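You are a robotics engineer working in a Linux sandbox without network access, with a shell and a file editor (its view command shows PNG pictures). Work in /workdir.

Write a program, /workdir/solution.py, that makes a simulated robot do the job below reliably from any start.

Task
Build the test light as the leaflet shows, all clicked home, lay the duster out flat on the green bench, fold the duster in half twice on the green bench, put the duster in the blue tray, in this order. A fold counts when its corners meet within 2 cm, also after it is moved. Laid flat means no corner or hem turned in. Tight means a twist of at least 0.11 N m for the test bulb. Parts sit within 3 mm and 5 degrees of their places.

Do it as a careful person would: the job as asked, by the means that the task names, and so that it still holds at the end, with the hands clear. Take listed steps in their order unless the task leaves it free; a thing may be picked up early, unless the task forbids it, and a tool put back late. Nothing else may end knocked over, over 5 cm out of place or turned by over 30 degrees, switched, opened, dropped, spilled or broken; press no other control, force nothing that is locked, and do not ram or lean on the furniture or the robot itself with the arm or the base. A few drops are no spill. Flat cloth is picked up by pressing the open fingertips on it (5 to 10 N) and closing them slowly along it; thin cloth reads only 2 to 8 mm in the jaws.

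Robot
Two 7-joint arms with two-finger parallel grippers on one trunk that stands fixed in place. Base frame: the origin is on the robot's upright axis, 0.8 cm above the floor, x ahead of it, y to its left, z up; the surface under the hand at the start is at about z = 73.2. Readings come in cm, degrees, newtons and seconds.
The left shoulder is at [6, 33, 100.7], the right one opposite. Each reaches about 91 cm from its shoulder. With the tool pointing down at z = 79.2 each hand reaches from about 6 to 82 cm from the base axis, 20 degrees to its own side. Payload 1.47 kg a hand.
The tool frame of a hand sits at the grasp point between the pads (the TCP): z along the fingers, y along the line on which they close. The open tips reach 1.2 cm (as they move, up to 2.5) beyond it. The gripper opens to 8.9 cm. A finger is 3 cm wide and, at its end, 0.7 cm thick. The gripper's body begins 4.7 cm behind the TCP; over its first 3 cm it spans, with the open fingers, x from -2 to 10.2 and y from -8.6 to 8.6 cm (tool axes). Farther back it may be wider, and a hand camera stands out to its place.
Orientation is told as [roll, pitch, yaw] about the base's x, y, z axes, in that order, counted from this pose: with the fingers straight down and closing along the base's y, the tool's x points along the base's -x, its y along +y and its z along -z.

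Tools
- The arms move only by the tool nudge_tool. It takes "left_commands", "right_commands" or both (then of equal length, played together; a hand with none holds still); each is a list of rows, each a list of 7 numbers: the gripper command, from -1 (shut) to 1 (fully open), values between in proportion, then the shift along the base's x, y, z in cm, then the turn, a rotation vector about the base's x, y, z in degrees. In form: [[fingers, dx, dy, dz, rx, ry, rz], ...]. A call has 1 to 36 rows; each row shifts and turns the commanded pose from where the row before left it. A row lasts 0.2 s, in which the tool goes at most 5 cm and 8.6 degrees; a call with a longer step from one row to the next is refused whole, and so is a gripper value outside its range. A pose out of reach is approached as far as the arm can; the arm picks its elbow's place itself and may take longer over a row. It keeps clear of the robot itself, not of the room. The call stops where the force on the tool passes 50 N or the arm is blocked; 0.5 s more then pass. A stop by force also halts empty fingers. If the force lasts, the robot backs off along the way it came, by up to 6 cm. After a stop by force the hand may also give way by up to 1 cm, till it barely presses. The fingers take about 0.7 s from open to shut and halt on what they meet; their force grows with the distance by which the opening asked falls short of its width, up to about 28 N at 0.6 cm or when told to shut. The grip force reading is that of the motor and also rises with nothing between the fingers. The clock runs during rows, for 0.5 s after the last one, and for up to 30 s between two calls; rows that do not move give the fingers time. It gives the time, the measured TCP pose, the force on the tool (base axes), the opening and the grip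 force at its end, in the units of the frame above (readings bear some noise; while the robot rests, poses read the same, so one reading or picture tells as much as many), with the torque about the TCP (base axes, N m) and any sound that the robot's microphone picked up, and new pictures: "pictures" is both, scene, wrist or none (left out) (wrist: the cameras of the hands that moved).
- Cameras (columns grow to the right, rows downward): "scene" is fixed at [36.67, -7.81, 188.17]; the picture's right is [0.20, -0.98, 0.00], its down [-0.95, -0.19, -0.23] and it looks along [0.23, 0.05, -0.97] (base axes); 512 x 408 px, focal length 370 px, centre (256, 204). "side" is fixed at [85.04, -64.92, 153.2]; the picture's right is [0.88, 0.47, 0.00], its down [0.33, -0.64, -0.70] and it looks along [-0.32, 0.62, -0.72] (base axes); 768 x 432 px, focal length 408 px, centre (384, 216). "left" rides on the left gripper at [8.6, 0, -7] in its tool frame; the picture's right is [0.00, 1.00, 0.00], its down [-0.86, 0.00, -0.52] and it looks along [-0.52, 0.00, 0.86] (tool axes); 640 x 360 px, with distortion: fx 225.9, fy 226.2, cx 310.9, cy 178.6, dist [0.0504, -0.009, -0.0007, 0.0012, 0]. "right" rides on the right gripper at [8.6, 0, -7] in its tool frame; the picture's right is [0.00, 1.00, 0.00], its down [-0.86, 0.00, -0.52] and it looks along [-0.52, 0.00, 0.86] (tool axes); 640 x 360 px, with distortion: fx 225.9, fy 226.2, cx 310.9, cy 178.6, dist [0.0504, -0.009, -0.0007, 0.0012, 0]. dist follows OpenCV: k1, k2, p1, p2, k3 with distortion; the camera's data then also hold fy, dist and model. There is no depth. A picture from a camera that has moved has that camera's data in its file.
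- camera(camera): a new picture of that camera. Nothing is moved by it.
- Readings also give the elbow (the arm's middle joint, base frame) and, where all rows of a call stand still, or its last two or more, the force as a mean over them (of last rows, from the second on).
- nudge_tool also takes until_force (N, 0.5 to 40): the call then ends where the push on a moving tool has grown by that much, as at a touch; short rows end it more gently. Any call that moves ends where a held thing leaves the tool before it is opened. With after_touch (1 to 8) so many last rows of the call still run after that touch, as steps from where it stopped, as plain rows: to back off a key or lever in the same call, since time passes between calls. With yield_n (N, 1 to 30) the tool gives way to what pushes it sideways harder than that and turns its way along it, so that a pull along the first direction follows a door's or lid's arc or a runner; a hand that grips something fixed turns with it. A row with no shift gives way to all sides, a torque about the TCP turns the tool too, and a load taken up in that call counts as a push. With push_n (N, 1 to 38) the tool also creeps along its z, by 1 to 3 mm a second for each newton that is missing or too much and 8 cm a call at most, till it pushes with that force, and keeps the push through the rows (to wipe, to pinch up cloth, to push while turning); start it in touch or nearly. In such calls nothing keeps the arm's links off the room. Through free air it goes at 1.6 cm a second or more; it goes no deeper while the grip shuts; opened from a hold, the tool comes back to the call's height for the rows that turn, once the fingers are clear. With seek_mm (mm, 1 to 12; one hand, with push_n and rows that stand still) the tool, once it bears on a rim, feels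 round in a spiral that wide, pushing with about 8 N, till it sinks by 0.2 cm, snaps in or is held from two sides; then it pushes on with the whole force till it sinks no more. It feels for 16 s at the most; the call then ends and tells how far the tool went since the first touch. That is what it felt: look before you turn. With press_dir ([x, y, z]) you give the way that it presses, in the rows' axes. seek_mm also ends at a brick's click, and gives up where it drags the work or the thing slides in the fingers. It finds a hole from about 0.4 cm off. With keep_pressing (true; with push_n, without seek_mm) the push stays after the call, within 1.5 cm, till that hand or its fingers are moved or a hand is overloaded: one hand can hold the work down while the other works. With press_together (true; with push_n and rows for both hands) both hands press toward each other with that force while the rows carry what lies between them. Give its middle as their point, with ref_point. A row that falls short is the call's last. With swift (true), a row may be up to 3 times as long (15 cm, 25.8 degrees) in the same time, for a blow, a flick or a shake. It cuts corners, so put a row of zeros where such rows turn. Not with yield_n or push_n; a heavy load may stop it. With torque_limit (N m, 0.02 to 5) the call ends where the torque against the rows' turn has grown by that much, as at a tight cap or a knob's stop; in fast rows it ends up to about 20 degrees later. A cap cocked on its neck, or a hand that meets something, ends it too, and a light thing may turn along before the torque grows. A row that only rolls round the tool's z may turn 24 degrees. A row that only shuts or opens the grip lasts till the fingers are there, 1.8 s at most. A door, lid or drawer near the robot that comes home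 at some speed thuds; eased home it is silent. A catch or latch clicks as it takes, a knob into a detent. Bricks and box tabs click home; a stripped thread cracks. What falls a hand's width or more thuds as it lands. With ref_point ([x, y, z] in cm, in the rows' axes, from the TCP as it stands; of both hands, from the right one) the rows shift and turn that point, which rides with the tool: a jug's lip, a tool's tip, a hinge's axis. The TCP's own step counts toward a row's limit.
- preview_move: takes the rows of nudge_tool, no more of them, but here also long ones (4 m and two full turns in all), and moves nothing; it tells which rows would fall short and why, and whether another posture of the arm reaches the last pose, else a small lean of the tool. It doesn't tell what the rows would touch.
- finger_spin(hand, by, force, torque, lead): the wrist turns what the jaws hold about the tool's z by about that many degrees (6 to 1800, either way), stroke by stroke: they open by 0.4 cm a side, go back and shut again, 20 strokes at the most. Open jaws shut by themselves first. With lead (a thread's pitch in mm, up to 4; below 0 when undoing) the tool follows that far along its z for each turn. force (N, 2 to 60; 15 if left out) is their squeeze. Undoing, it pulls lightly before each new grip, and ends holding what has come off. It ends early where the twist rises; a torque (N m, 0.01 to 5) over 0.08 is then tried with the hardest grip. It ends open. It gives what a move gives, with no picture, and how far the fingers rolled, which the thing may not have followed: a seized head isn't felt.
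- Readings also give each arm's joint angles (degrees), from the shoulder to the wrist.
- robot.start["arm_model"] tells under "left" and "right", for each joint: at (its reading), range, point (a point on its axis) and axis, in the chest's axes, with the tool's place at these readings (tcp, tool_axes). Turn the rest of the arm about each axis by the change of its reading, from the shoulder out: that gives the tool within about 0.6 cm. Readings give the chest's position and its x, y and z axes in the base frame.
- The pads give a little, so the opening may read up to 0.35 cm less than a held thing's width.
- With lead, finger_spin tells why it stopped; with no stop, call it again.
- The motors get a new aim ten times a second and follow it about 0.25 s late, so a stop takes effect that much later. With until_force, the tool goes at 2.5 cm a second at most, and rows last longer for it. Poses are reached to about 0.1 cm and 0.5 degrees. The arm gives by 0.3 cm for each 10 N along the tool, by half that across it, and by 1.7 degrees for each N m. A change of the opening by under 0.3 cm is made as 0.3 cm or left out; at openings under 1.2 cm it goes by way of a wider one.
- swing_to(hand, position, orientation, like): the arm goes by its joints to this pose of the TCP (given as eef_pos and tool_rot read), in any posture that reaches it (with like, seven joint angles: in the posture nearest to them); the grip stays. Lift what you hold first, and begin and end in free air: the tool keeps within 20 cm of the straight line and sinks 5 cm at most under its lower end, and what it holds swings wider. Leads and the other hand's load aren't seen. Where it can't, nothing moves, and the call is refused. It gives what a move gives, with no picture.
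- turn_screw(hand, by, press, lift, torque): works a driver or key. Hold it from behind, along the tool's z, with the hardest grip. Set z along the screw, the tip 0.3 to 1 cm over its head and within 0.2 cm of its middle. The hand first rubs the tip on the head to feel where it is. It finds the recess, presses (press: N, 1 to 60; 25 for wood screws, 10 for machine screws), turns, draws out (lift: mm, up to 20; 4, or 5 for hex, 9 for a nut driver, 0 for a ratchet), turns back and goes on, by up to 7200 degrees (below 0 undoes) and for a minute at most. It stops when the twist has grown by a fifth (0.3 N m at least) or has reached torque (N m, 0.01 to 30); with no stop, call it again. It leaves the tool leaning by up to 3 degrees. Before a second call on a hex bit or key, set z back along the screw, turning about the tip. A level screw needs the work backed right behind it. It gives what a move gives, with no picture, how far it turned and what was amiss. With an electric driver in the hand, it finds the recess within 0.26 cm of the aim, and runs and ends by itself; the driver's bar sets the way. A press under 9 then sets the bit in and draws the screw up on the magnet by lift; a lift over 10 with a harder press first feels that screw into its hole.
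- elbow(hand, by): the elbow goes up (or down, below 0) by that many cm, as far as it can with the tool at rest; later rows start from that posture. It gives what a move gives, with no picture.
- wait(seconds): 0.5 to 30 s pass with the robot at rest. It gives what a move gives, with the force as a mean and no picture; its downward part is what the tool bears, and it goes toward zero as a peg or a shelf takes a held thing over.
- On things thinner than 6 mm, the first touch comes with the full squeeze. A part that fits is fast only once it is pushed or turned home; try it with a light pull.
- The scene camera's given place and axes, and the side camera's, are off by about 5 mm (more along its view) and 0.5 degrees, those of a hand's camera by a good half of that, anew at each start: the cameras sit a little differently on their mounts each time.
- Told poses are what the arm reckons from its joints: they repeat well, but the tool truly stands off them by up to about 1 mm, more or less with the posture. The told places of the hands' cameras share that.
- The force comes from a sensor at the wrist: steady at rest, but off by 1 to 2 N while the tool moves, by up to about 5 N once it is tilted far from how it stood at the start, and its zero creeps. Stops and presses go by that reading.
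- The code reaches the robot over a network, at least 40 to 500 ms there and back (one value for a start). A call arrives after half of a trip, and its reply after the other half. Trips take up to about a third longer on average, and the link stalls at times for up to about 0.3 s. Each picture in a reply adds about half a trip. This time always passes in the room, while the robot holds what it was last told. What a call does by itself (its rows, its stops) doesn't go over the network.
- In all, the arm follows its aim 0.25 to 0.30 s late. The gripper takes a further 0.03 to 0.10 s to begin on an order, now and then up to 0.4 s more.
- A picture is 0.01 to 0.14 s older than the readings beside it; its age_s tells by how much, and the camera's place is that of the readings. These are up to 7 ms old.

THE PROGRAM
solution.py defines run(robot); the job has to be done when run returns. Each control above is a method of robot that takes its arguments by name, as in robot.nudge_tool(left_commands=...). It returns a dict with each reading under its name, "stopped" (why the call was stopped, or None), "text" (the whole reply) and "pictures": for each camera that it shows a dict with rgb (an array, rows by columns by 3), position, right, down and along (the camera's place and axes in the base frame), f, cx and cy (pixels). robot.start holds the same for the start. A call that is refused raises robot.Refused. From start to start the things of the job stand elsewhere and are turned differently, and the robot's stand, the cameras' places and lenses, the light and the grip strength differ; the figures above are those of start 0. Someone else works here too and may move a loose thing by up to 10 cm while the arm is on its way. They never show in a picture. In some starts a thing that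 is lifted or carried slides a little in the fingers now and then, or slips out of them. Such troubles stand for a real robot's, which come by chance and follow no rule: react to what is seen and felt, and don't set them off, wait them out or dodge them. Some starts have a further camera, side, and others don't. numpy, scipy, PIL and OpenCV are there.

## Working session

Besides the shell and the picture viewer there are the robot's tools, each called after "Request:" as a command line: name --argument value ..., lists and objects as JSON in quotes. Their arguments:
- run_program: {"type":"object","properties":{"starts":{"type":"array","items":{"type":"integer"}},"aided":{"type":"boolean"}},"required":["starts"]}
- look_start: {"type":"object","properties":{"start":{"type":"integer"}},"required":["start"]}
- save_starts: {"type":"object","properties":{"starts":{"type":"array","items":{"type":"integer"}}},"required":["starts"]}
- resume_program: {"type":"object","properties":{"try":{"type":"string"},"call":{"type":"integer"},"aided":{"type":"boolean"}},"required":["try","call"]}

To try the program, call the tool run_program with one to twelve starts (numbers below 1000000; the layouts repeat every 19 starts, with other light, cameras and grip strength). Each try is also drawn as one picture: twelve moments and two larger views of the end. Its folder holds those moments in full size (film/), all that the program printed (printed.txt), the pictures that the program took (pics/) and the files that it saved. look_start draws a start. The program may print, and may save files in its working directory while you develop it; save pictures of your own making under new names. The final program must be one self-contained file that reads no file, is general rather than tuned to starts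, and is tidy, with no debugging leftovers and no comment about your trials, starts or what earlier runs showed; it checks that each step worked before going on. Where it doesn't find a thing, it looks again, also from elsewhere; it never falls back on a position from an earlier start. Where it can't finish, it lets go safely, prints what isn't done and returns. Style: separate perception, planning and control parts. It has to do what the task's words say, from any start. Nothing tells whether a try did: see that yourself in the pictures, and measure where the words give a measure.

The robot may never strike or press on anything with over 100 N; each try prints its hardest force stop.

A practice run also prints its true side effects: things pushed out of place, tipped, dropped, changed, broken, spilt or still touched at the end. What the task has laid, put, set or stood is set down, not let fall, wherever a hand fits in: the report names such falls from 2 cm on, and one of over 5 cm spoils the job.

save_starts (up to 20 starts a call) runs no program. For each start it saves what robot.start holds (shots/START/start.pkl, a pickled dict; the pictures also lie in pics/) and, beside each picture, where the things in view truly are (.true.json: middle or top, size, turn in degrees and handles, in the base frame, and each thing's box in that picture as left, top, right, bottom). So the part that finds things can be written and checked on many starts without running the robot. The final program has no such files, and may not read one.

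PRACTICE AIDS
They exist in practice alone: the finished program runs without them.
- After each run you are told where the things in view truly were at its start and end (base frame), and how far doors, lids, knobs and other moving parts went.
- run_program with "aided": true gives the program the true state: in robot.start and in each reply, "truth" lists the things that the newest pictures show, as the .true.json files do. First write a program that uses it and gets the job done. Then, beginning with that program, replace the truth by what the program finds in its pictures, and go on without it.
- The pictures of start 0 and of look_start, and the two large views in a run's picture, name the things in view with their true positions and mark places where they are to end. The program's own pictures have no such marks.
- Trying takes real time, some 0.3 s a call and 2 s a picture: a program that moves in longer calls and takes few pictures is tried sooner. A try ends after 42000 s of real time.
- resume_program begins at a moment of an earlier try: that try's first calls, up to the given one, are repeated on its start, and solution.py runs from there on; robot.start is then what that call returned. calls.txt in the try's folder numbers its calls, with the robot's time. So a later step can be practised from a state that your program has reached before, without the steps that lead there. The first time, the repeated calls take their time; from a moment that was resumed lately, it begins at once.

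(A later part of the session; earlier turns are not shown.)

```bash
cd /workdir && ./build.sh dev/trace.py dev/x1.py dev/v.py && cat src/60_hand.py src/70_cell.py
```

```text
# ======================================================================================
# Control
# ======================================================================================


class Link:
    """The connection to the robot; it keeps the newest readings and the sounds of catches."""

    def __init__(self, robot):
        self.robot, self.reading, self.sounds = robot, robot.start, []

    def call(self, name, **arguments):
        try:
            reply = getattr(self.robot, name)(**arguments)
        except self.robot.Refused as refusal:
            raise Refusal(f"{name} was refused: {refusal}") from None
        if "left_eef_pos" in reply:
            self.reading = reply
        heard = " ".join(line for line in reply["text"].splitlines() if line.startswith("heard"))
        self.sounds += re.findall("snap|pop", heard.replace("click", "snap"))
        return reply


class Team:
    """One hand, or both in step. Stations and rows are lists with an entry for each hand."""

    def __init__(self, *hands):
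        self.hands, self.link = hands, hands[0].link

    @property
    def poses(self):
        return np.array([hand.pose for hand in self.hands])

    def play(self, rows, push=0, **options):
        """Plays the rows, pressing down with that push, and tells why they were stopped, if they were."""
        if push:
            options.update(push_n=push, press_dir=[0, 0, -1])
        for first in range(0, len(rows), 36):
            commands = {f"{hand.side}_commands": list(own) for hand, own in zip(self.hands, zip(*rows[first:first + 36]))}
            stop = self.link.call("nudge_tool", **commands, **options)["stopped"]
            for hand in self.hands if stop or push else ():
                hand.commanded = None
            if stop:
                return stop
        return ""

    def leg(self, start, end, step, least=1):
        """The stations on the way from one to the next."""
        count = max(len(hand.way(*ends, step, least)) for hand, *ends in zip(self.hands, start, end))
        return list(zip(*(hand.way(*ends, step, count) for hand, *ends in zip(self.hands, start, end))))

    def follow(self, path, openings, **options):
        """Plays a row, with its opening, from each station of the path to the next."""
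        for hand, end in zip(self.hands, path[-1]):
            hand.commanded = hand.frame @ end
        return self.play([[hand.row(*ends, opening) for hand, *ends in zip(self.hands, start, end)]
                          for start, end, opening in zip(path, path[1:], openings)], **options)

    def move(self, *stations, opening=None, step=4.5, **options):
        """Sets the opening, then moves straight through the stations. An unasked stop is a mishap.

        The move goes on if a held thing seems to be lost, since that is also felt when the fingertips leave a surface.
        """
        for _ in range(4):
            path = [[hand.aim for hand in self.hands]] * (1 + any(opening not in (None, hand.asked) for hand in self.hands))
            for station in stations:
                path += self.leg(path[-1], station, step)
            stop = self.follow(path, [opening] * len(path), **options)
            if "left the tool" not in stop:
                break
            misses = length((path - self.poses)[..., :3, 3]).sum(1)
            stations = path[np.argmin(misses[:-1]) + 1:]
        if stop and not ("until_force" in options and "asked" in stop):
            raise Mishap(stop)
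        return stop

    def glide(self, stations, openings, step):
        """Moves straight through the stations, while the fingers pass smoothly through an opening for each."""
        path, widths = [[hand.aim for hand in self.hands]], [self.hands[0].asked]
        for station, opening in zip(stations, openings):
            leg = self.leg(path[-1], station, step, max(abs(opening - widths[-1]) / 1.3, 1))
            path, widths = path + leg, widths + list(np.linspace(widths[-1], opening, len(leg) + 1)[1:])
        stop = self.follow(path, widths[1:])
        if stop or length((self.poses - path[-1])[:, :3, 3]).max() > 1:
            raise Mishap(stop or "the arm falls short")

    def slide(self, stations):
        """Comes down to the first station, and slides through the others under a light push."""
        self.move(stations[0], step=2.5)
        force_error = np.clip(max(hand.read("wrist_force")[2] for hand in self.hands), 0, 5)
        path = [stations[0]] * 6 + [poses for start, end in zip(stations, stations[1:]) for poses in self.leg(start, end, 2)]
        self.follow(path, [None] * len(path), push=4.5 + force_error)

    def fingers(self, *openings, **options):
        """Drives the fingers through the openings, a row each."""
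        return self.play([[hand.row(np.eye(4), np.eye(4), opening) for hand in self.hands] for opening in openings], **options)


class Hand:
    """Moves one hand and takes pictures with its camera, all in the work frame."""

    def __init__(self, link, side):
        self.link, self.side = link, side
        self.arm = Arm(link.robot.start, side)
        self.frame = np.eye(4)
        self.asked = FULL_OPENING
        self.told_mount = inverse(self.pose) @ View.told_pose(link.robot.start["pictures"][side])
        self.mount = self.told_mount
        self.commanded, self.is_calibrated = None, False
        self.force_zero = self.torque_zero = np.zeros(3)

    def read(self, name):
        return np.array(self.link.reading[f"{self.side}_{name}"])

    @property
    def pose(self):
        rotation = Rotation.from_euler("xyz", self.read("tool_rot"), degrees=True).as_matrix() @ TOOL_DOWN
        return inverse(self.frame) @ pose_of(self.read("eef_pos"), rotation)

    @property
    def aim(self):
        """The pose that the next row starts from."""
        if self.commanded is not None and length(self.commanded[:3, 3] - self.read("eef_pos")) < 0.25:
            return inverse(self.frame) @ self.commanded
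        return self.pose

    @property
    def opening(self):
        return float(self.read("gripper_width"))

    @property
    def shoulder(self):
        return apply(inverse(self.frame), self.arm.shoulder)

    def outward(self, point):
        return bearing(np.asarray(point)[..., :2] - self.shoulder[:2])

    def way(self, start, end, step, least=1):
        """Poses from start to end, turning the wrist the way round that keeps it off its stops."""
        ends = []
        for pose in (start, end):
            (azimuth, lean), middle = azimuth_and_lean(pose), self.outward(pose[:3, 3])
            ends.append(np.r_[pose[:3, 3], middle + wrap(azimuth - middle), lean])
        change = ends[1] - ends[0]
        count = int(np.ceil(max(least, length(change[:3]) / step, (abs(change[3]) + length(change[4:])) / 8.4)))
        return [pose_of(s[:3], attitude(s[3], s[4:])) for s in np.linspace(*ends, count + 1)[1:]]

    def row(self, start, end, opening=None):
        """One row of a move, in the robot's axes."""
        if opening is not None:
            self.asked = opening
        shift = self.frame[:3, :3] @ (end[:3, 3] - start[:3, 3])
        twist = self.frame[:3, :3] @ turn_vector(end[:3, :3] @ start[:3, :3].T)
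        return [float(v) for v in (np.clip(2 * self.asked / FULL_OPENING - 1, -1, 1), *shift, *twist)]

    def move(self, *stations, **options):
        return Team(self).move(*([station] for station in stations), **options)

    def fingers(self, *openings, **options):
        return Team(self).fingers(*openings, **options)

    def nudge(self, shift=(0, 0, 0), twist=(0, 0, 0), count=1, **options):
        """Shifts and turns the commanded pose by so much in all, in `count` rows."""
        step = pose_of(np.divide(shift, count), turn(np.divide(twist, count)))
        if self.commanded is not None:
            before = inverse(self.frame) @ self.commanded
            self.commanded = self.frame @ pose_of(before[:3, 3] + shift, turn(twist) @ before[:3, :3])
        return Team(self).play([[self.row(np.eye(4), step)]] * count, **options)

    def swing(self, pose, posture):
        """Goes to the pose by the joints."""
        target, self.commanded = self.frame @ pose, None
        angles = Rotation.from_matrix(target[:3, :3] @ TOOL_DOWN).as_euler("xyz", degrees=True)
        reply = self.link.call("swing_to", hand=self.side, position=target[:3, 3].tolist(),
                               orientation=angles.tolist(), like=posture.tolist())
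        if reply["stopped"]:
            raise Mishap(reply["stopped"])
        self.commanded = target

    def travel(self, space, goal, opening=None, load=None):
        """Goes to the goal by a way that is clear of the obstacles, and arrives with that opening."""
        try:
            self.follow(space, space.route(self, goal, opening or self.opening, load, direct=True), load)
        except Refusal:
            self.follow(space, space.route(self, goal, opening or self.opening, load, direct=False), load)
        if not np.allclose(self.aim, goal) or opening not in (None, self.asked):
            self.move(goal, opening=opening, step=2.5)

    def follow(self, space, stops, load):
        """Goes up to the first stop and swings on to the others, or goes there straight if the swing is refused."""
        if not np.allclose(stops[0][0], self.aim):
            self.move(stops[0][0], step=3)
        for pose, posture in stops[1:]:
            try:
                self.swing(pose, posture)
            except Refusal:
                straight = self.arm.follow(self.read("joint angles"), self.frame @ np.array(self.way(self.aim, pose, 2)))
                if not space.passable(self, straight, self.opening, 1.2, load):
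                    raise
                self.move(pose)
                if length((self.pose - pose)[:3, 3]) > 1:
                    raise

    def raise_elbow(self):
        """Brings the arm back to its usual posture if it has drifted from it."""
        if abs(self.read("joint angles")[2]) > 15:
            self.link.call("elbow", hand=self.side, by=10)

    def rest(self):
        """Lets the arm settle in free air, and takes the force felt there as zero."""
        self.link.call("wait", seconds=0.5)
        self.force_zero, self.torque_zero = self.read("wrist_force"), self.read("ft_torque")

    @property
    def force(self):
        return (self.read("wrist_force") - self.force_zero) @ self.frame[:3, :3]

    @property
    def twist(self):
        """The torque that resists a clockwise turn."""
        return (self.read("ft_torque") - self.torque_zero)[2]

    def touch(self, pose, beyond, doubt=np.inf, force=3.0, step=0.2):
        """Goes down slowly to the pose and a little beyond, and tells how far above the pose something was touched.

        The force reading wavers in motion, so a touch more than `doubt` above the pose counts only if it repeats.
        """
        before = np.inf
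        while True:
            self.move(raised(pose, -beyond), step=step, until_force=force)
            height = self.pose[2, 3] - pose[2, 3]
            if height < doubt or height > before - 0.1:
                return height
            before = height

    def bear(self, force, until=lambda: False):
        """Pushes straight down with that force, in steps that allow for the arm's give."""
        for _ in range(12):
            felt = self.force
            if until() or abs(force - felt[2]) < 2 and length(felt[:2]) < 2.5:
                return
            arm = self.pose[:3, 3] - self.shoulder
            give = (length(arm[:2]) * UP - arm[2] * unit(arm * [1, 1, 0])) * length(arm[:2]) / ARM_STIFFNESS
            change = np.clip(force - felt[2], -18, 9 if felt[2] < 16 else 4)
            self.nudge(at_height(felt / 30, 0) - give * change, count=3)

    def let_go(self):
        """Sets down whatever the hand may hold, opens it a little and lifts it clear."""
        if self.asked == 0 and self.opening > 0.12:
            with suppress(Mishap):
                self.rest()
                self.touch(raised(self.pose, -self.pose[2, 3]), 0, doubt=0, step=0.5)
            self.fingers(*[self.opening + 1.3] * 2)
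        if self.pose[2, 3] < 13:
            with suppress(Mishap):
                self.move(raised(self.pose, 3), step=1)

    def camera_model(self):
        """The hand's camera in the tool frame, with the fingers open."""
        return View(self.link.robot.start["pictures"][self.side], self.mount, np.eye(4), FULL_OPENING)

    def view(self):
        picture = self.link.call("camera", camera=self.side)["pictures"][self.side]
        tool = inverse(self.frame) @ View.told_pose(picture) @ inverse(self.told_mount)
        return View(picture, tool @ self.mount, tool, self.opening)


class Workcell:
    """Both hands at the bench, with what they have seen of it. One hand works while the other is parked."""

    def __init__(self, link):
        self.link = link
        self.left, self.right = self.hands = Hand(link, "left"), Hand(link, "right")
        self.scene, self.parked = None, []

    def other(self, hand):
        return self.right if hand is self.left else self.left

    def rounds(self, count):
        """Counts the rounds of a step, as long as there is time for the job."""
        for number in range(count):
            if self.link.reading["clock"] > TIME_LIMIT:
                raise Failure("the job takes too long")
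            yield number

    def find_bench(self):
        """Finds the board, which sets the work frame: first roughly, then closely with each hand."""
        for shift in ((0, 0, 0), (-6, 0, 4), (14, 0, 0)):
            for hand in self.hands if any(shift) else ():
                hand.move(shifted(hand.aim, shift))
            picture = self.link.call("camera", camera="scene")["pictures"]["scene"]
            views = [hand.view() for hand in self.hands] + [View(picture, View.told_pose(picture))]
            frame, share = find_board(views, (15, -65), (100, 65), USUAL_BENCH_HEIGHT + np.arange(-3, 4), range(-45, 46, 3), 0.5)
            if share > 0.45:
                break
        else:
            raise Failure("the test light's board is nowhere to be seen")
        self.left.frame = self.right.frame = frame
        for hand in (self.right, self.left):
            self.scene = Scene([view.placed_in(self.right.frame) for view in views])
            self.park(hand)
            self.use(hand)

    def park(self, hand):
        if hand not in self.parked:
            space = self.scene.space()
            hand.travel(space, space.parking(hand))
            self.parked.append(hand)

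    def use(self, hand):
        """Gets the other hand out of the way and this one ready."""
        self.park(self.other(hand))
        self.parked = [self.other(hand)]
        for attempt in range(3):
            if not hand.is_calibrated:
                try:
                    self.calibrate(hand, attempt)
                except Mishap as mishap:
                    print(f"Finding the board with the {hand.side} hand: {mishap}")
        if not hand.is_calibrated:
            raise Failure("the board can't be measured")
        return hand

    def look(self, hand, points, distance, direction=UP, roll=None):
        """A view of the points through the hand's camera."""
        space = self.scene.space()
        for roll in (roll, 0, 80, -80):
            with suppress(NoWay):
                hand.travel(space, space.viewpoint(hand, points, distance, direction, roll), FULL_OPENING)
                hand.rest()
                return hand.view()
        raise Mishap("there is no clear way for the hand's camera")

    def calibrate(self, hand, attempt):
        """Measures the board's place for this hand, and its camera's mount, from two far and five near views."""
        top, outward = BOARD[1::2], hand.outward((0, 0)) + 50 * attempt
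        views = [self.look(hand, top * [2, 1.5, 1], 29, roll=-40 + 30 * attempt)]
        board, share = find_board(views, (-22, -28), (22, 28), np.arange(-3.5, 4, 0.5), range(-8, 9), 0.25)
        if share < 0.35:
            raise Mishap("the board isn't where it seemed to be")
        hand.frame, views = hand.frame @ board, [views[0].placed_in(board)]
        for distance, roll, side, slant in ((28, 40, 180, 0.35), (17, 110, 90, 0.5), (17, 55, 180, 0.5), (17, 0, 0, 0),
                                            (17, -55, -90, 0.5), (17, -110, 180, 0.5)):
            views.append(self.look(hand, top, distance, at_height(heading(outward + side) * slant, 1), roll))
        board, hand.mount = calibrate(views, hand.told_mount)
        hand.frame, hand.is_calibrated = hand.frame @ board, True
        if not self.other(hand).is_calibrated:
            self.other(hand).frame = hand.frame

    def survey(self, hand, wide=False):
        """Looks the bench over for the loose parts and the clutter."""
        xs, ys = ((-13, 3, 18), (-26, -4, 18, 38)) if wide else ((-11, 12), (-9, 15))
        patches = [slab(20, 30, 0, 1) + (x, y, 0) for row, x in enumerate(xs) for y in ys[::1 - 2 * (row % 2)]]
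        views = []
        for patch in patches:
            try:
                views.append(self.look(hand, patch, 27))
            except Mishap as mishap:
                print(f"Looking the bench over: {mishap}")
        if not views:
            raise Mishap("the bench can't be looked over")
        self.scene.update(views, (-30, ys[0] - 17), (xs[-1] + 12, ys[-1] + 17))
```

Request:
resume_program --try "141_start72" --call 560 --aided true

```text
start 72: the program ran to its end; ended at 1225 s after 91 calls; force stops 0; side effects: none; picture: runs/161_start72/film.png
truly, at the start (base frame, cm): skirt ring middle [40.3, -15.8, 75.3], turned 154.0 degrees; bulb holder middle [47.6, -14.9, 76.4], turned 41.0 degrees; test bulb middle [71.5, -17.4, 76.3], turned -80.0 degrees; switch module middle [42.3, 3.6, 75.5], turned 33.0 degrees; fuse bridge middle [72.3, 3.3, 75.1], turned 74.0 degrees; pilot neon middle [53.0, -0.2, 75.1], turned -151.0 degrees; probe terminal middle [78.1, 6.5, 75.1], turned 135.0 degrees; duster middle [60.0, 13.0, 76.5], its own corners [[52.0, 18.4, 74.4], [55.0, 9.6, 74.5], [57.7, 8.0, 79.2], [62.5, 18.9, 74.4]], 23% lying open; green bench top [68.7, -27.0, 74.4], turned -97.0 degrees; blue tray top [62.6, 47.8, 74.8], turned -97.0 degrees; solder reel middle [53.9, -37.3, 78.7], turned -97.0 degrees; folded beige shorts middle [50.4, -39.4, 76.8], turned -96.0 degrees; folded beige shorts middle [48.3, -40.7, 75.1], turned -98.0 degrees; red tape middle [46.5, -44.9, 78.6], turned -97.0 degrees
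truly, at the end (base frame, cm): skirt ring middle [59.1, -2.0, 79.3], turned -132.0 degrees; bulb holder middle [59.1, -2.0, 78.6], turned 114.0 degrees; test bulb middle [59.1, -2.0, 82.3], turned 77.0 degrees; switch module middle [58.5, -7.6, 77.7], turned -97.0 degrees; fuse bridge middle [59.8, -13.1, 77.7], turned -97.0 degrees; pilot neon middle [56.1, -10.8, 77.6], turned -87.0 degrees; probe terminal middle [55.7, -13.8, 77.8], turned -67.0 degrees; duster middle [63.3, 47.0, 75.1], its own corners [[55.5, 41.8, 75.0], [55.4, 42.7, 74.9], [55.1, 42.4, 74.8], [55.8, 42.6, 75.5]], 26% lying open; green bench top [68.7, -27.0, 74.4], turned -97.0 degrees; blue tray top [62.6, 47.8, 74.8], turned -97.0 degrees; red tape middle [46.5, -44.9, 78.6], turned -97.0 degrees; blue tray middle [62.6, 47.8, 75.8], turned -97.0 degrees; folded beige shorts middle [50.4, -39.4, 76.8], turned -96.0 degrees; solder reel middle [53.9, -37.3, 78.7], turned -97.0 degrees; folded beige shorts middle [48.3, -40.7, 75.1], turned -98.0 degrees; dish middle [71.6, -45.4, 75.5], turned -97.0 degrees
```

```bash
cd /workdir && cut -c1-220 runs/161_start72/printed.txt | tail -40; cat dg.sh; cat dev/w1.py dev/w2.py; cat dev/trace.py
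```

```text
#!/bin/bash
# one line per run: cloth digest
for d in /workdir/runs/$1*; do echo -n "$(basename $d | sed 's/.*start//')($(( $(basename $d | sed 's/.*start//') % 19 ))) $(grep -c STATE $d/log.txt)p $(grep STATE $d/log.txt | tail -1 | awk '{print $NF}') $(grep -c ' f0 ' $d/log.txt)f0: "; sed -n '/ folder /,$p' $d/log.txt | grep -E " look .* f[12] | scoop |PRINT|EXC|STOPPED|heard" | awk '{ if ($2=="look") printf "%s=%s%s|", $5,$6,($8=="0"?"!":""); else if ($2=="scoop") printf "[%s%s]|",$5,($6~/^y/?"":" "$6); else { $1=""; printf "{%s}|", substr($0,2,70)} }' | sed 's/PRINT //g; s/The duster: //g; s/; looking again.//g' | tr '|' '\n' | uniq | tr '\n' ' ' | cut -c1-${2:-420}; echo; done
RESUME=None; LIMIT[0]=2700
_run=run
def run(robot):
    try:
        if not RESUME: return _run(robot)
        c=load_state(robot,'/workdir/runs/'+RESUME+'.state')
        if c.folder: f=Folder.__new__(Folder); f.cell,f.scene,f.hand=c,c.scene,c.left; f.misses=0; f.is_hem_bent=False; f.__dict__.update(c.folder)
        else:
            b=Builder(c)
            for p in KIT:
                if p not in c.scene.fitted: b.fit(p)
            f=Folder(c)
        f.finish()
    except Exception as e: log('EXC',repr(e),[(f.name,f.lineno) for f in traceback.extract_tb(e.__traceback__) if f.name!='g'][-6:])
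class Done(Exception): pass
_l=Folder.look
def look(f):
    d=_l(f)
    if f.folds and not is_folded(d,f.folds): raise Done
    return d
Folder.look=look
LIMIT[0]=3300
_lg=Hand.let_go; _M=[0]
def lg(h):
    _M[0]+=_TOP[0]>0
    if _M[0]>8: raise Done
    _lg(h)
Hand.let_go=lg
import traceback
def after(cls,name,fn):
    f=getattr(cls,name)
    def g(self,*a,**k):
        x=f(self,*a,**k)
        try: fn(self,x,*a,**k)
        except Exception as e: log('traceerr',name,repr(e))
        return x
    setattr(cls,name,g)
def tr(p,h):
    t=TRUTH.get(TN[p])
    return '' if t is None else 'true %s t%d'%(apply(inverse(h.frame),t['centre']),t['tilt'])
def ps(p,P): return '%s t%.0f y%.0f'%(p.middle(P),tilt_of(P),bearing(-P[:3,2]) if abs(P[2,2])<.9 else bearing(P[:3,0]))
TAG=['init']
_print=print
def print(*a,**k):
    _print(*a,**k)
    if 'file' not in k: log('PRINT #%d'%_N[0],*a)
after(Hand,'view',lambda h,v:keep(v,TAG[0],frame=h.frame,side=h.side))
after(Link,'call',lambda L,r,*a,**k:heard(r) and log('   #%d'%_N[0],heard(r)))
after(Workcell,'calibrate',lambda c,x,h,a:log('cal #%d'%_N[0],h.side,(inverse(true_frame(shot_truth(start_id()%19)))@h.frame)[:3,3],(inverse(h.told_mount)@h.mount)[:3,3]))
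after(Workcell,'survey',lambda c,x,h,w=False:log('survey #%d v%d'%(_N[0],_V[0]),w,[(p.name[-4:],*p.middle(P)[:2].round().astype(int).tolist()) for p,P in c.scene.poses.items() if p not in c.scene.fitted]))
after(Builder,'inspect',lambda b,x,p:log('inspect #%d v%d'%(_N[0],_V[0]),p.name[-6:],x,ps(p,b.scene.poses[p]),tr(p,b.hand)))
after(TransferPlanner,'step',lambda s,t,h:log(' plan',s.hand.side,t and '%.0f>%.0f w%.1f o%.1f grip%s to %s'%(180-tilt_of(t.start@t.grip),180-tilt_of(t.goal@t.grip),t.width,t.opening,t.grip[:3,3],t.goal[:2,3].round(1))))
after(Builder,'take',lambda b,x,p,t:log(' took #%d'%_N[0],b.hand.opening))
_sd=Builder.set_down
def sd(b,p,place,seat):
    TAG[0]='held'; b.hand.view(); TAG[0]=p.name[-4:]; log(' over #%d v%d'%(_N[0],_V[0]),(b.hand.pose-place)[:3,3],tr(p,b.hand)); n=_N[0]; x=_sd(b,p,place,seat); log(' set',x,_N[0]-n,(b.hand.pose-place)[:3,3],b.hand.force); return x
Builder.set_down=sd
after(Builder,'latch_holder',lambda b,x,r:log(' latch #%d'%_N[0],x))
after(Builder,'press_home',lambda b,x,p:log(' pressed #%d'%_N[0],np.array(ZS[-3:])-ZS[-4]))
ZS=[]
after(Hand,'touch',lambda h,x,p,*a,**k:ZS.extend([p[2,3],h.pose[2,3]]))
after(Hand,'bear',lambda h,x,*a,**k:ZS.append(h.pose[2,3]))
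TW=[]
after(Hand,'nudge',lambda h,x,*a,**k:TW.append(h.twist) if 'twist' in k else 'torque_limit' in k and log(' stroke #%d'%_N[0],x[:30]))
after(Builder,'wring',lambda b,x,*a:(log(' wring #%d'%_N[0],x,np.array(TW[-12:])),TW.clear()))
after(Hand,'bear',lambda h,x,f,*a,**k:f>100 and log('  bear #%d'%_N[0],f,h.force,h.pose[:3,3]))
def save_state(c,name,folder=None):
    pickle.dump(dict(hands=[(h.frame,h.mount,h.told_mount,h.is_calibrated,h.asked) for h in c.hands],parked=[h.side for h in c.parked],low=c.scene.low,high=c.scene.high,clutter=c.scene.clutter,poses={KIT.index(p):P for p,P in c.scene.poses.items()},fitted=[KIT.index(p) for p in c.scene.fitted],sounds=c.link.sounds,tray=c.scene.tray,folder=folder,call=_N[0]),open(name+'.state','wb')); folder or log('STATE',name,'#%d'%_N[0],'t%.0f'%c.link.reading['clock'])
def load_state(robot,path):
    fix_start(robot); c=Workcell(Link(robot)); d=pickle.load(open(path,'rb'))
    for h,x in zip(c.hands,d['hands']): h.frame,h.mount,h.told_mount,h.is_calibrated,h.asked=x
    c.parked=[h for h in c.hands if h.side in d['parked']]; S=c.scene=Scene.__new__(Scene); S.low,S.high,S.clutter=d['low'],d['high'],d['clutter']; S.poses={KIT[i]:P for i,P in d['poses'].items()}; S.fitted=[KIT[i] for i in d['fitted']]; c.link.sounds+=d['sounds']; S.tray=d.get('tray'); c.folder=d.get('folder'); return c
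after(Builder,'fit',lambda b,x,p:save_state(b.cell,p.name.split()[-1]))

def corners(F): return apply(inverse(F),TRUTH['duster']['own_corners'])
def gaps(F):
    C=corners(F); return np.sort([length(a-b) for a,b in itertools.combinations(C,2)])
_TOP=[0]; LAST=[None]
after(Hand,'view',lambda h,v:LAST.__setitem__(0,v))
def looked(f,d):
    v=LAST[0]; n=len(f.folds); half=(24,18,12)[n]; c=f.place if n==0 else d.middle; k=128/half; F=f.hand.frame
    im=v.sample(v.rgb,at_height(grid(c-half,c+half-1/k,1/k),f.level()))[::-1,::-1,::-1].copy(); C=corners(F)
    for i,p in enumerate(C): cv2.circle(im,(int((c[1]+half-p[1])*k),int((c[0]+half-p[0])*k)),2,[(0,0,255),(255,0,0),(0,0,0),(255,255,255)][i],1)
    G=gaps(F); tag='%d #%d f%d %.2f'%(start_id(),_N[0],n,[TRUTH['duster']['lies_open'],G[1],G[-1]][n]); cv2.putText(im,tag,(3,250),0,.5,(255,255,255),1); cv2.imwrite('top%02d.png'%_TOP[0],im); _TOP[0]+=1
    more=''
    if n: A=d.axes(f.folds[0]); more='%s %s %s'%(np.diff(d.spans(A[0]))[[0,-1],0].round(1),np.diff(d.spans(A[1]))[[0,-1],0].round(1),np.r_[A@(C[:,:2]-d.middle).T,C.T[2:]].round(1).tolist())
    log('look',tag,'v%d'%_V[0],int(is_folded(d,f.folds) if n else is_flat(d,False)),'a%.2f'%(d.area/DUSTER_SIDE**2*2**n),d.middle.round(1),more,*(['oh%.1f/%.1f'%(f.scene.low[0]-d.ends(BACK,0)[0,0],-22.5-np.sort(C[:,0])[1])] if n and d.ends(BACK,0)[0,0]<-22 else []))
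    save_state(f.cell,'c%d'%_N[0],{k:v for k,v in f.__dict__.items() if k not in('cell','scene','hand','planner')})
after(Folder,'look',looked)
after(Folder,'__init__',lambda f,x,c:log('folder #%d'%_N[0],f.place,f.scene.tray[:2,3],f.scene.low,f.scene.high))

def after_static(cls,name,fn):
    f=getattr(cls,name)
    def g(*a,**k):
        x=f(*a,**k)
        try: fn(x,*a,**k)
        except Exception as e: log('traceerr',name,repr(e))
        return x
    setattr(cls,name,staticmethod(g))
def near(h,n=1):
    C=corners(h.frame); p=apply(h.pose,[0,0,2.45]); return C[np.argsort(length(C-p))[:n]]
def slid(t,x,st):
    if len(t.hands)>1: log('  at edge #%d'%_N[0],*[near(h)[0].round(1) for h in t.hands],*[h.read('wrist_force')[2] for h in t.hands])
after(Team,'slide',slid)
def hemlog(x,t,c,w):
    C=corners(t.hands[0].frame); C=C[C[:,2]<4]; C=C[np.argsort(-C[:,1])]
    log('  hem #%d'%_N[0],c.hem.round(),x.round(1).tolist(),'true',(C-at_height(c.hem,0)).round(1).tolist(),*([apply(inverse(h.pose),near(h)[0]).round(1) for h in t.hands] if w>20 else []))
after_static(Folder,'find_hem',hemlog)
def glided(t,x,P,W,step):
    h=t.hands[0]; C=corners(h.frame); p=apply(h.pose,[0,0,2.45])
    if step<1 and len(W)>4: log('  scoop #%d'%_N[0],h.side[0],*[k.opening for k in t.hands],'y%.0f'%p[1],'z',*np.sort(C[:,2])[::-1].round(1)[:(C[:,2]>1).sum()]); cv2.imwrite('shot%03d_scoop.png'%_N[0],cv2.resize(h.view().rgb[60:360,110:510,::-1],(267,200),interpolation=cv2.INTER_AREA))
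after(Team,'glide',glided)
def ds(c): return ' '.join('%s%s%d:%d/%d:%d>%d%s'%(s.hand.side[0],'+-'[s.facing<0],s.roll,s.last_roll,s.lean,s.last_lean,round(np.degrees(np.arctan2(p[:2,2]@c.along,-p[2,2]))),'r'*int(abs(abs(np.degrees(np.arcsin(p[:2,2]@heading(bearing(c.along)+90))))-abs(s.last_roll))>5)) for s,p in zip(c.scoops,c.landing[-2]))+' w%.0f c%.0f'%(bearing(c.along),c.cost)
_th=Folder.take_hem
def th(f,t,c): log('  plan',ds(c)); _th(f,t,c)
Folder.take_hem=th
after(Link,'call',lambda L,r,n,**k:n=='nudge_tool' and 'short' in r['text'] and log('   #%d'%_N[0],'SHORT',extra(r)[:300]))
after(Link,'call',lambda L,r,n,**k:n=='elbow' and log('   elbow #%d'%_N[0],k['hand'][0],np.array(r[k['hand']+'_joint angles']).round().astype(int)))
```

```bash
cd /workdir && cut -c1-220 runs/161_start72/log.txt | tail -40; cat dev/hooks.py
```

```text
  10 look 72 #6 f0 0.95 v2 1 a0.96 [-6.7 27.8] 
  38   at edge #14 [-23.9  43.8   0.2] [-23.9  16.7   0.1] 3.8 5.0
  43   plan l+-10:0/20:10>24r r+0:0/25:10>30 w0 c7
  53   scoop #18 l 0.16 0.16 y42 z 3.9 3.1
 110   hem #25 [-12.  27.] [[0.6, -2.0], [2.2, -1.4]] true [[0.2, 11.6, -0.0], [2.1, -15.4, -0.0]] [ 1.  -0.   0.8] [-0.1 -0.  -0. ]
 139 look 72 #32 f1 0.66 v7 1 a0.99 [-4.  25.4] [13.4 13.4] [27.4 27.8] [[-7.0, -7.1, -7.2, -7.0], [13.5, -13.4, -14.0, 13.3], [0.1, 0.2, -0.0, -0.0]]
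 178 look 72 #41 f1 0.64 v8 1 a0.99 [-10.1  26.2] [13.3 13.4] [27.6 27.6] [[-6.8, -7.3, -7.3, -6.8], [13.7, -13.1, -13.7, 13.5], [-0.1, 0.2, -0.0, -0.2]] oh1.6/1.0
 183   plan l-10:0/20:10>24 w-179 c5
 196   scoop #46 l 0.21 y26 z 3.5 2.5
 214   hem #50 [-0. 26.] [[-0.6, -0.9], [-0.6, -0.2]] true [[-1.1, -7.2, 0.2], [-0.5, -7.4, -0.0]]
 237 look 72 #55 f2 0.95 v12 1 a1.02 [-7.2 25.7] [13.9 13.8] [13.6 13.6] [[-7.1, -7.0, -7.1, -7.1], [-6.7, -5.7, -6.2, -5.8], [0.2, 0.1, -0.0, 0.7]]
 291 look 72 #67 f2 1.52 v14 1 a1.02 [-17.2  20.1] [14.  13.8] [13.5 13.8] [[-7.1, -6.9, -6.7, -7.1], [-6.9, -6.0, -6.5, -6.1], [-0.0, -0.1, -0.8, 0.6]] oh1.8/1.8
 300   plan l-0:0/25:10>18 w-0 c4
 314   scoop #75 l 0.31 y17 z 3.8 3.7 3.3 3.2
 320    elbow #77 l [ 51   4 -19 152 -11  16 -54]
 383 look 72 #84 f2 1.01 v18 1 a0.98 [-1.3 54.4] [13.8 13.7] [13.4 13.3] [[-6.7, -7.0, -7.3, -6.6], [-7.0, -6.2, -6.5, -6.2], [0.6, 0.5, 0.4, 1.1]]

# ---------------- dev hooks ----------------
import os,time,json,glob,pickle
np.set_printoptions(precision=2,suppress=True,linewidth=190)
_T0=time.time(); _LOG=open('log.txt','w') if 'runs' in os.getcwd() else None
def log(*a): print('%4.0f'%(time.time()-_T0),*a,file=_LOG,flush=True)
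def start_id(): return int(os.getcwd().split('start')[-1].split('_')[0])
def shot_truth(i):
    T={}
    for f in glob.glob(f'/workdir/shots/{i}/pics/*.true.json'):
        for t in json.load(open(f))['things']:
            if t['name']=='blue tray' and 'top' not in t: continue
            T[t['name']]=t
    return T
def true_frame(T):
    b=T['green bench']; return pose_of(b['top'],turn(UP*(b['yaw']+90)))@pose_of([-12.5,18.5,0])
TRUTH={}; _N=[0]; LIMIT=[1500]
_call=Link.call
def _logged(self,name,**kw):
    _N[0]+=1
    if _N[0]==1: LIMIT.append(time.time())
    if time.time()-LIMIT[1]>LIMIT[0]: raise TimeoutError('watchdog')
    try: r=_call(self,name,**kw)
    except Mishap as e: log('   #',_N[0],e); raise
    for t in r.get('truth') or []:
        if t['name']=='blue tray' and 'top' not in t: continue
        TRUTH[t['name']]=t
    if r.get('stopped') and 'asked' not in r['stopped'] and 'seek_mm' not in kw: log('   #',_N[0],name,'STOPPED',r['stopped'])
    return r
Link.call=_logged
_V=[0]
def keep(v,tag,**extra):
    os.makedirs('v',exist_ok=True)
    d=dict(png=cv2.imencode('.png',v.rgb[...,::-1])[1],f=v.focal[0],fy=v.focal[1],cx=v.centre[0],cy=v.centre[1],dist=v.distortion,pose=v.pose,tool=v.tool,opening=v.opening,truth=dict(TRUTH),call=_N[0],**extra)
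    pickle.dump(d,open('v/%03d_%s.pkl'%(_V[0],tag),'wb')); _V[0]+=1
def loadv(f):
    d=pickle.load(open(f,'rb')); d['rgb']=cv2.imdecode(d['png'],1)[...,::-1]; v=View(d,d['pose'],d['tool'],d['opening']); v.d=d; return v
def extra(r): return ' | '.join(l.split('; the commanded')[0] for l in r['text'].split('\n') if not l.startswith(('left_','right_','chest','clock','right joints','left joints','stops so far')))
def fix_start(robot):
    """resume support"""
    d=pickle.load(open(f'/workdir/shots/{start_id()%19}/start.pkl','rb'))
    if 'arm_model' not in robot.start or robot.start.get('clock',1)>0:
        r=robot.wait(seconds=1); r['arm_model']=d['arm_model']
        r['pictures']={c:robot.camera(camera=c)['pictures'][c] for c in('left','right','scene')}
        robot.start=r
def rig(robot):
    fix_start(robot)
    L=Link(robot); T=shot_truth(start_id()); F=true_frame(T); TRUTH.update(T)
    l,r=Hand(L,'left'),Hand(L,'right'); l.frame=r.frame=F
    for h in (l,r): h.asked=0 if h.read('grasp_force')>8 else h.opening
    for t in robot.start.get('truth') or []:
        if t['name']!='blue tray': TRUTH[t['name']]=t
    return L,l,r,F
def tipp(p,R,w): return pose_of(np.array(p,float)-R[:,2]*tip_reach(w),R)
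def heard(r): return ' '.join(l for l in r['text'].split('\n') if l.startswith('heard'))
TN={HOLDER:'bulb holder',RING:'skirt ring',BULB:'test bulb',SWITCH:'switch module',FUSE:'fuse bridge',PROBE:'probe terminal',NEON:'pilot neon'}
```

```bash
cd /workdir && cp -r src /tmp/src_161 && ./build.sh dev/trace.py dev/w1.py dev/w2.py && df -h /workdir | tail -1
```

```text
/dev/vda        252G   14G   68G  17% /
```

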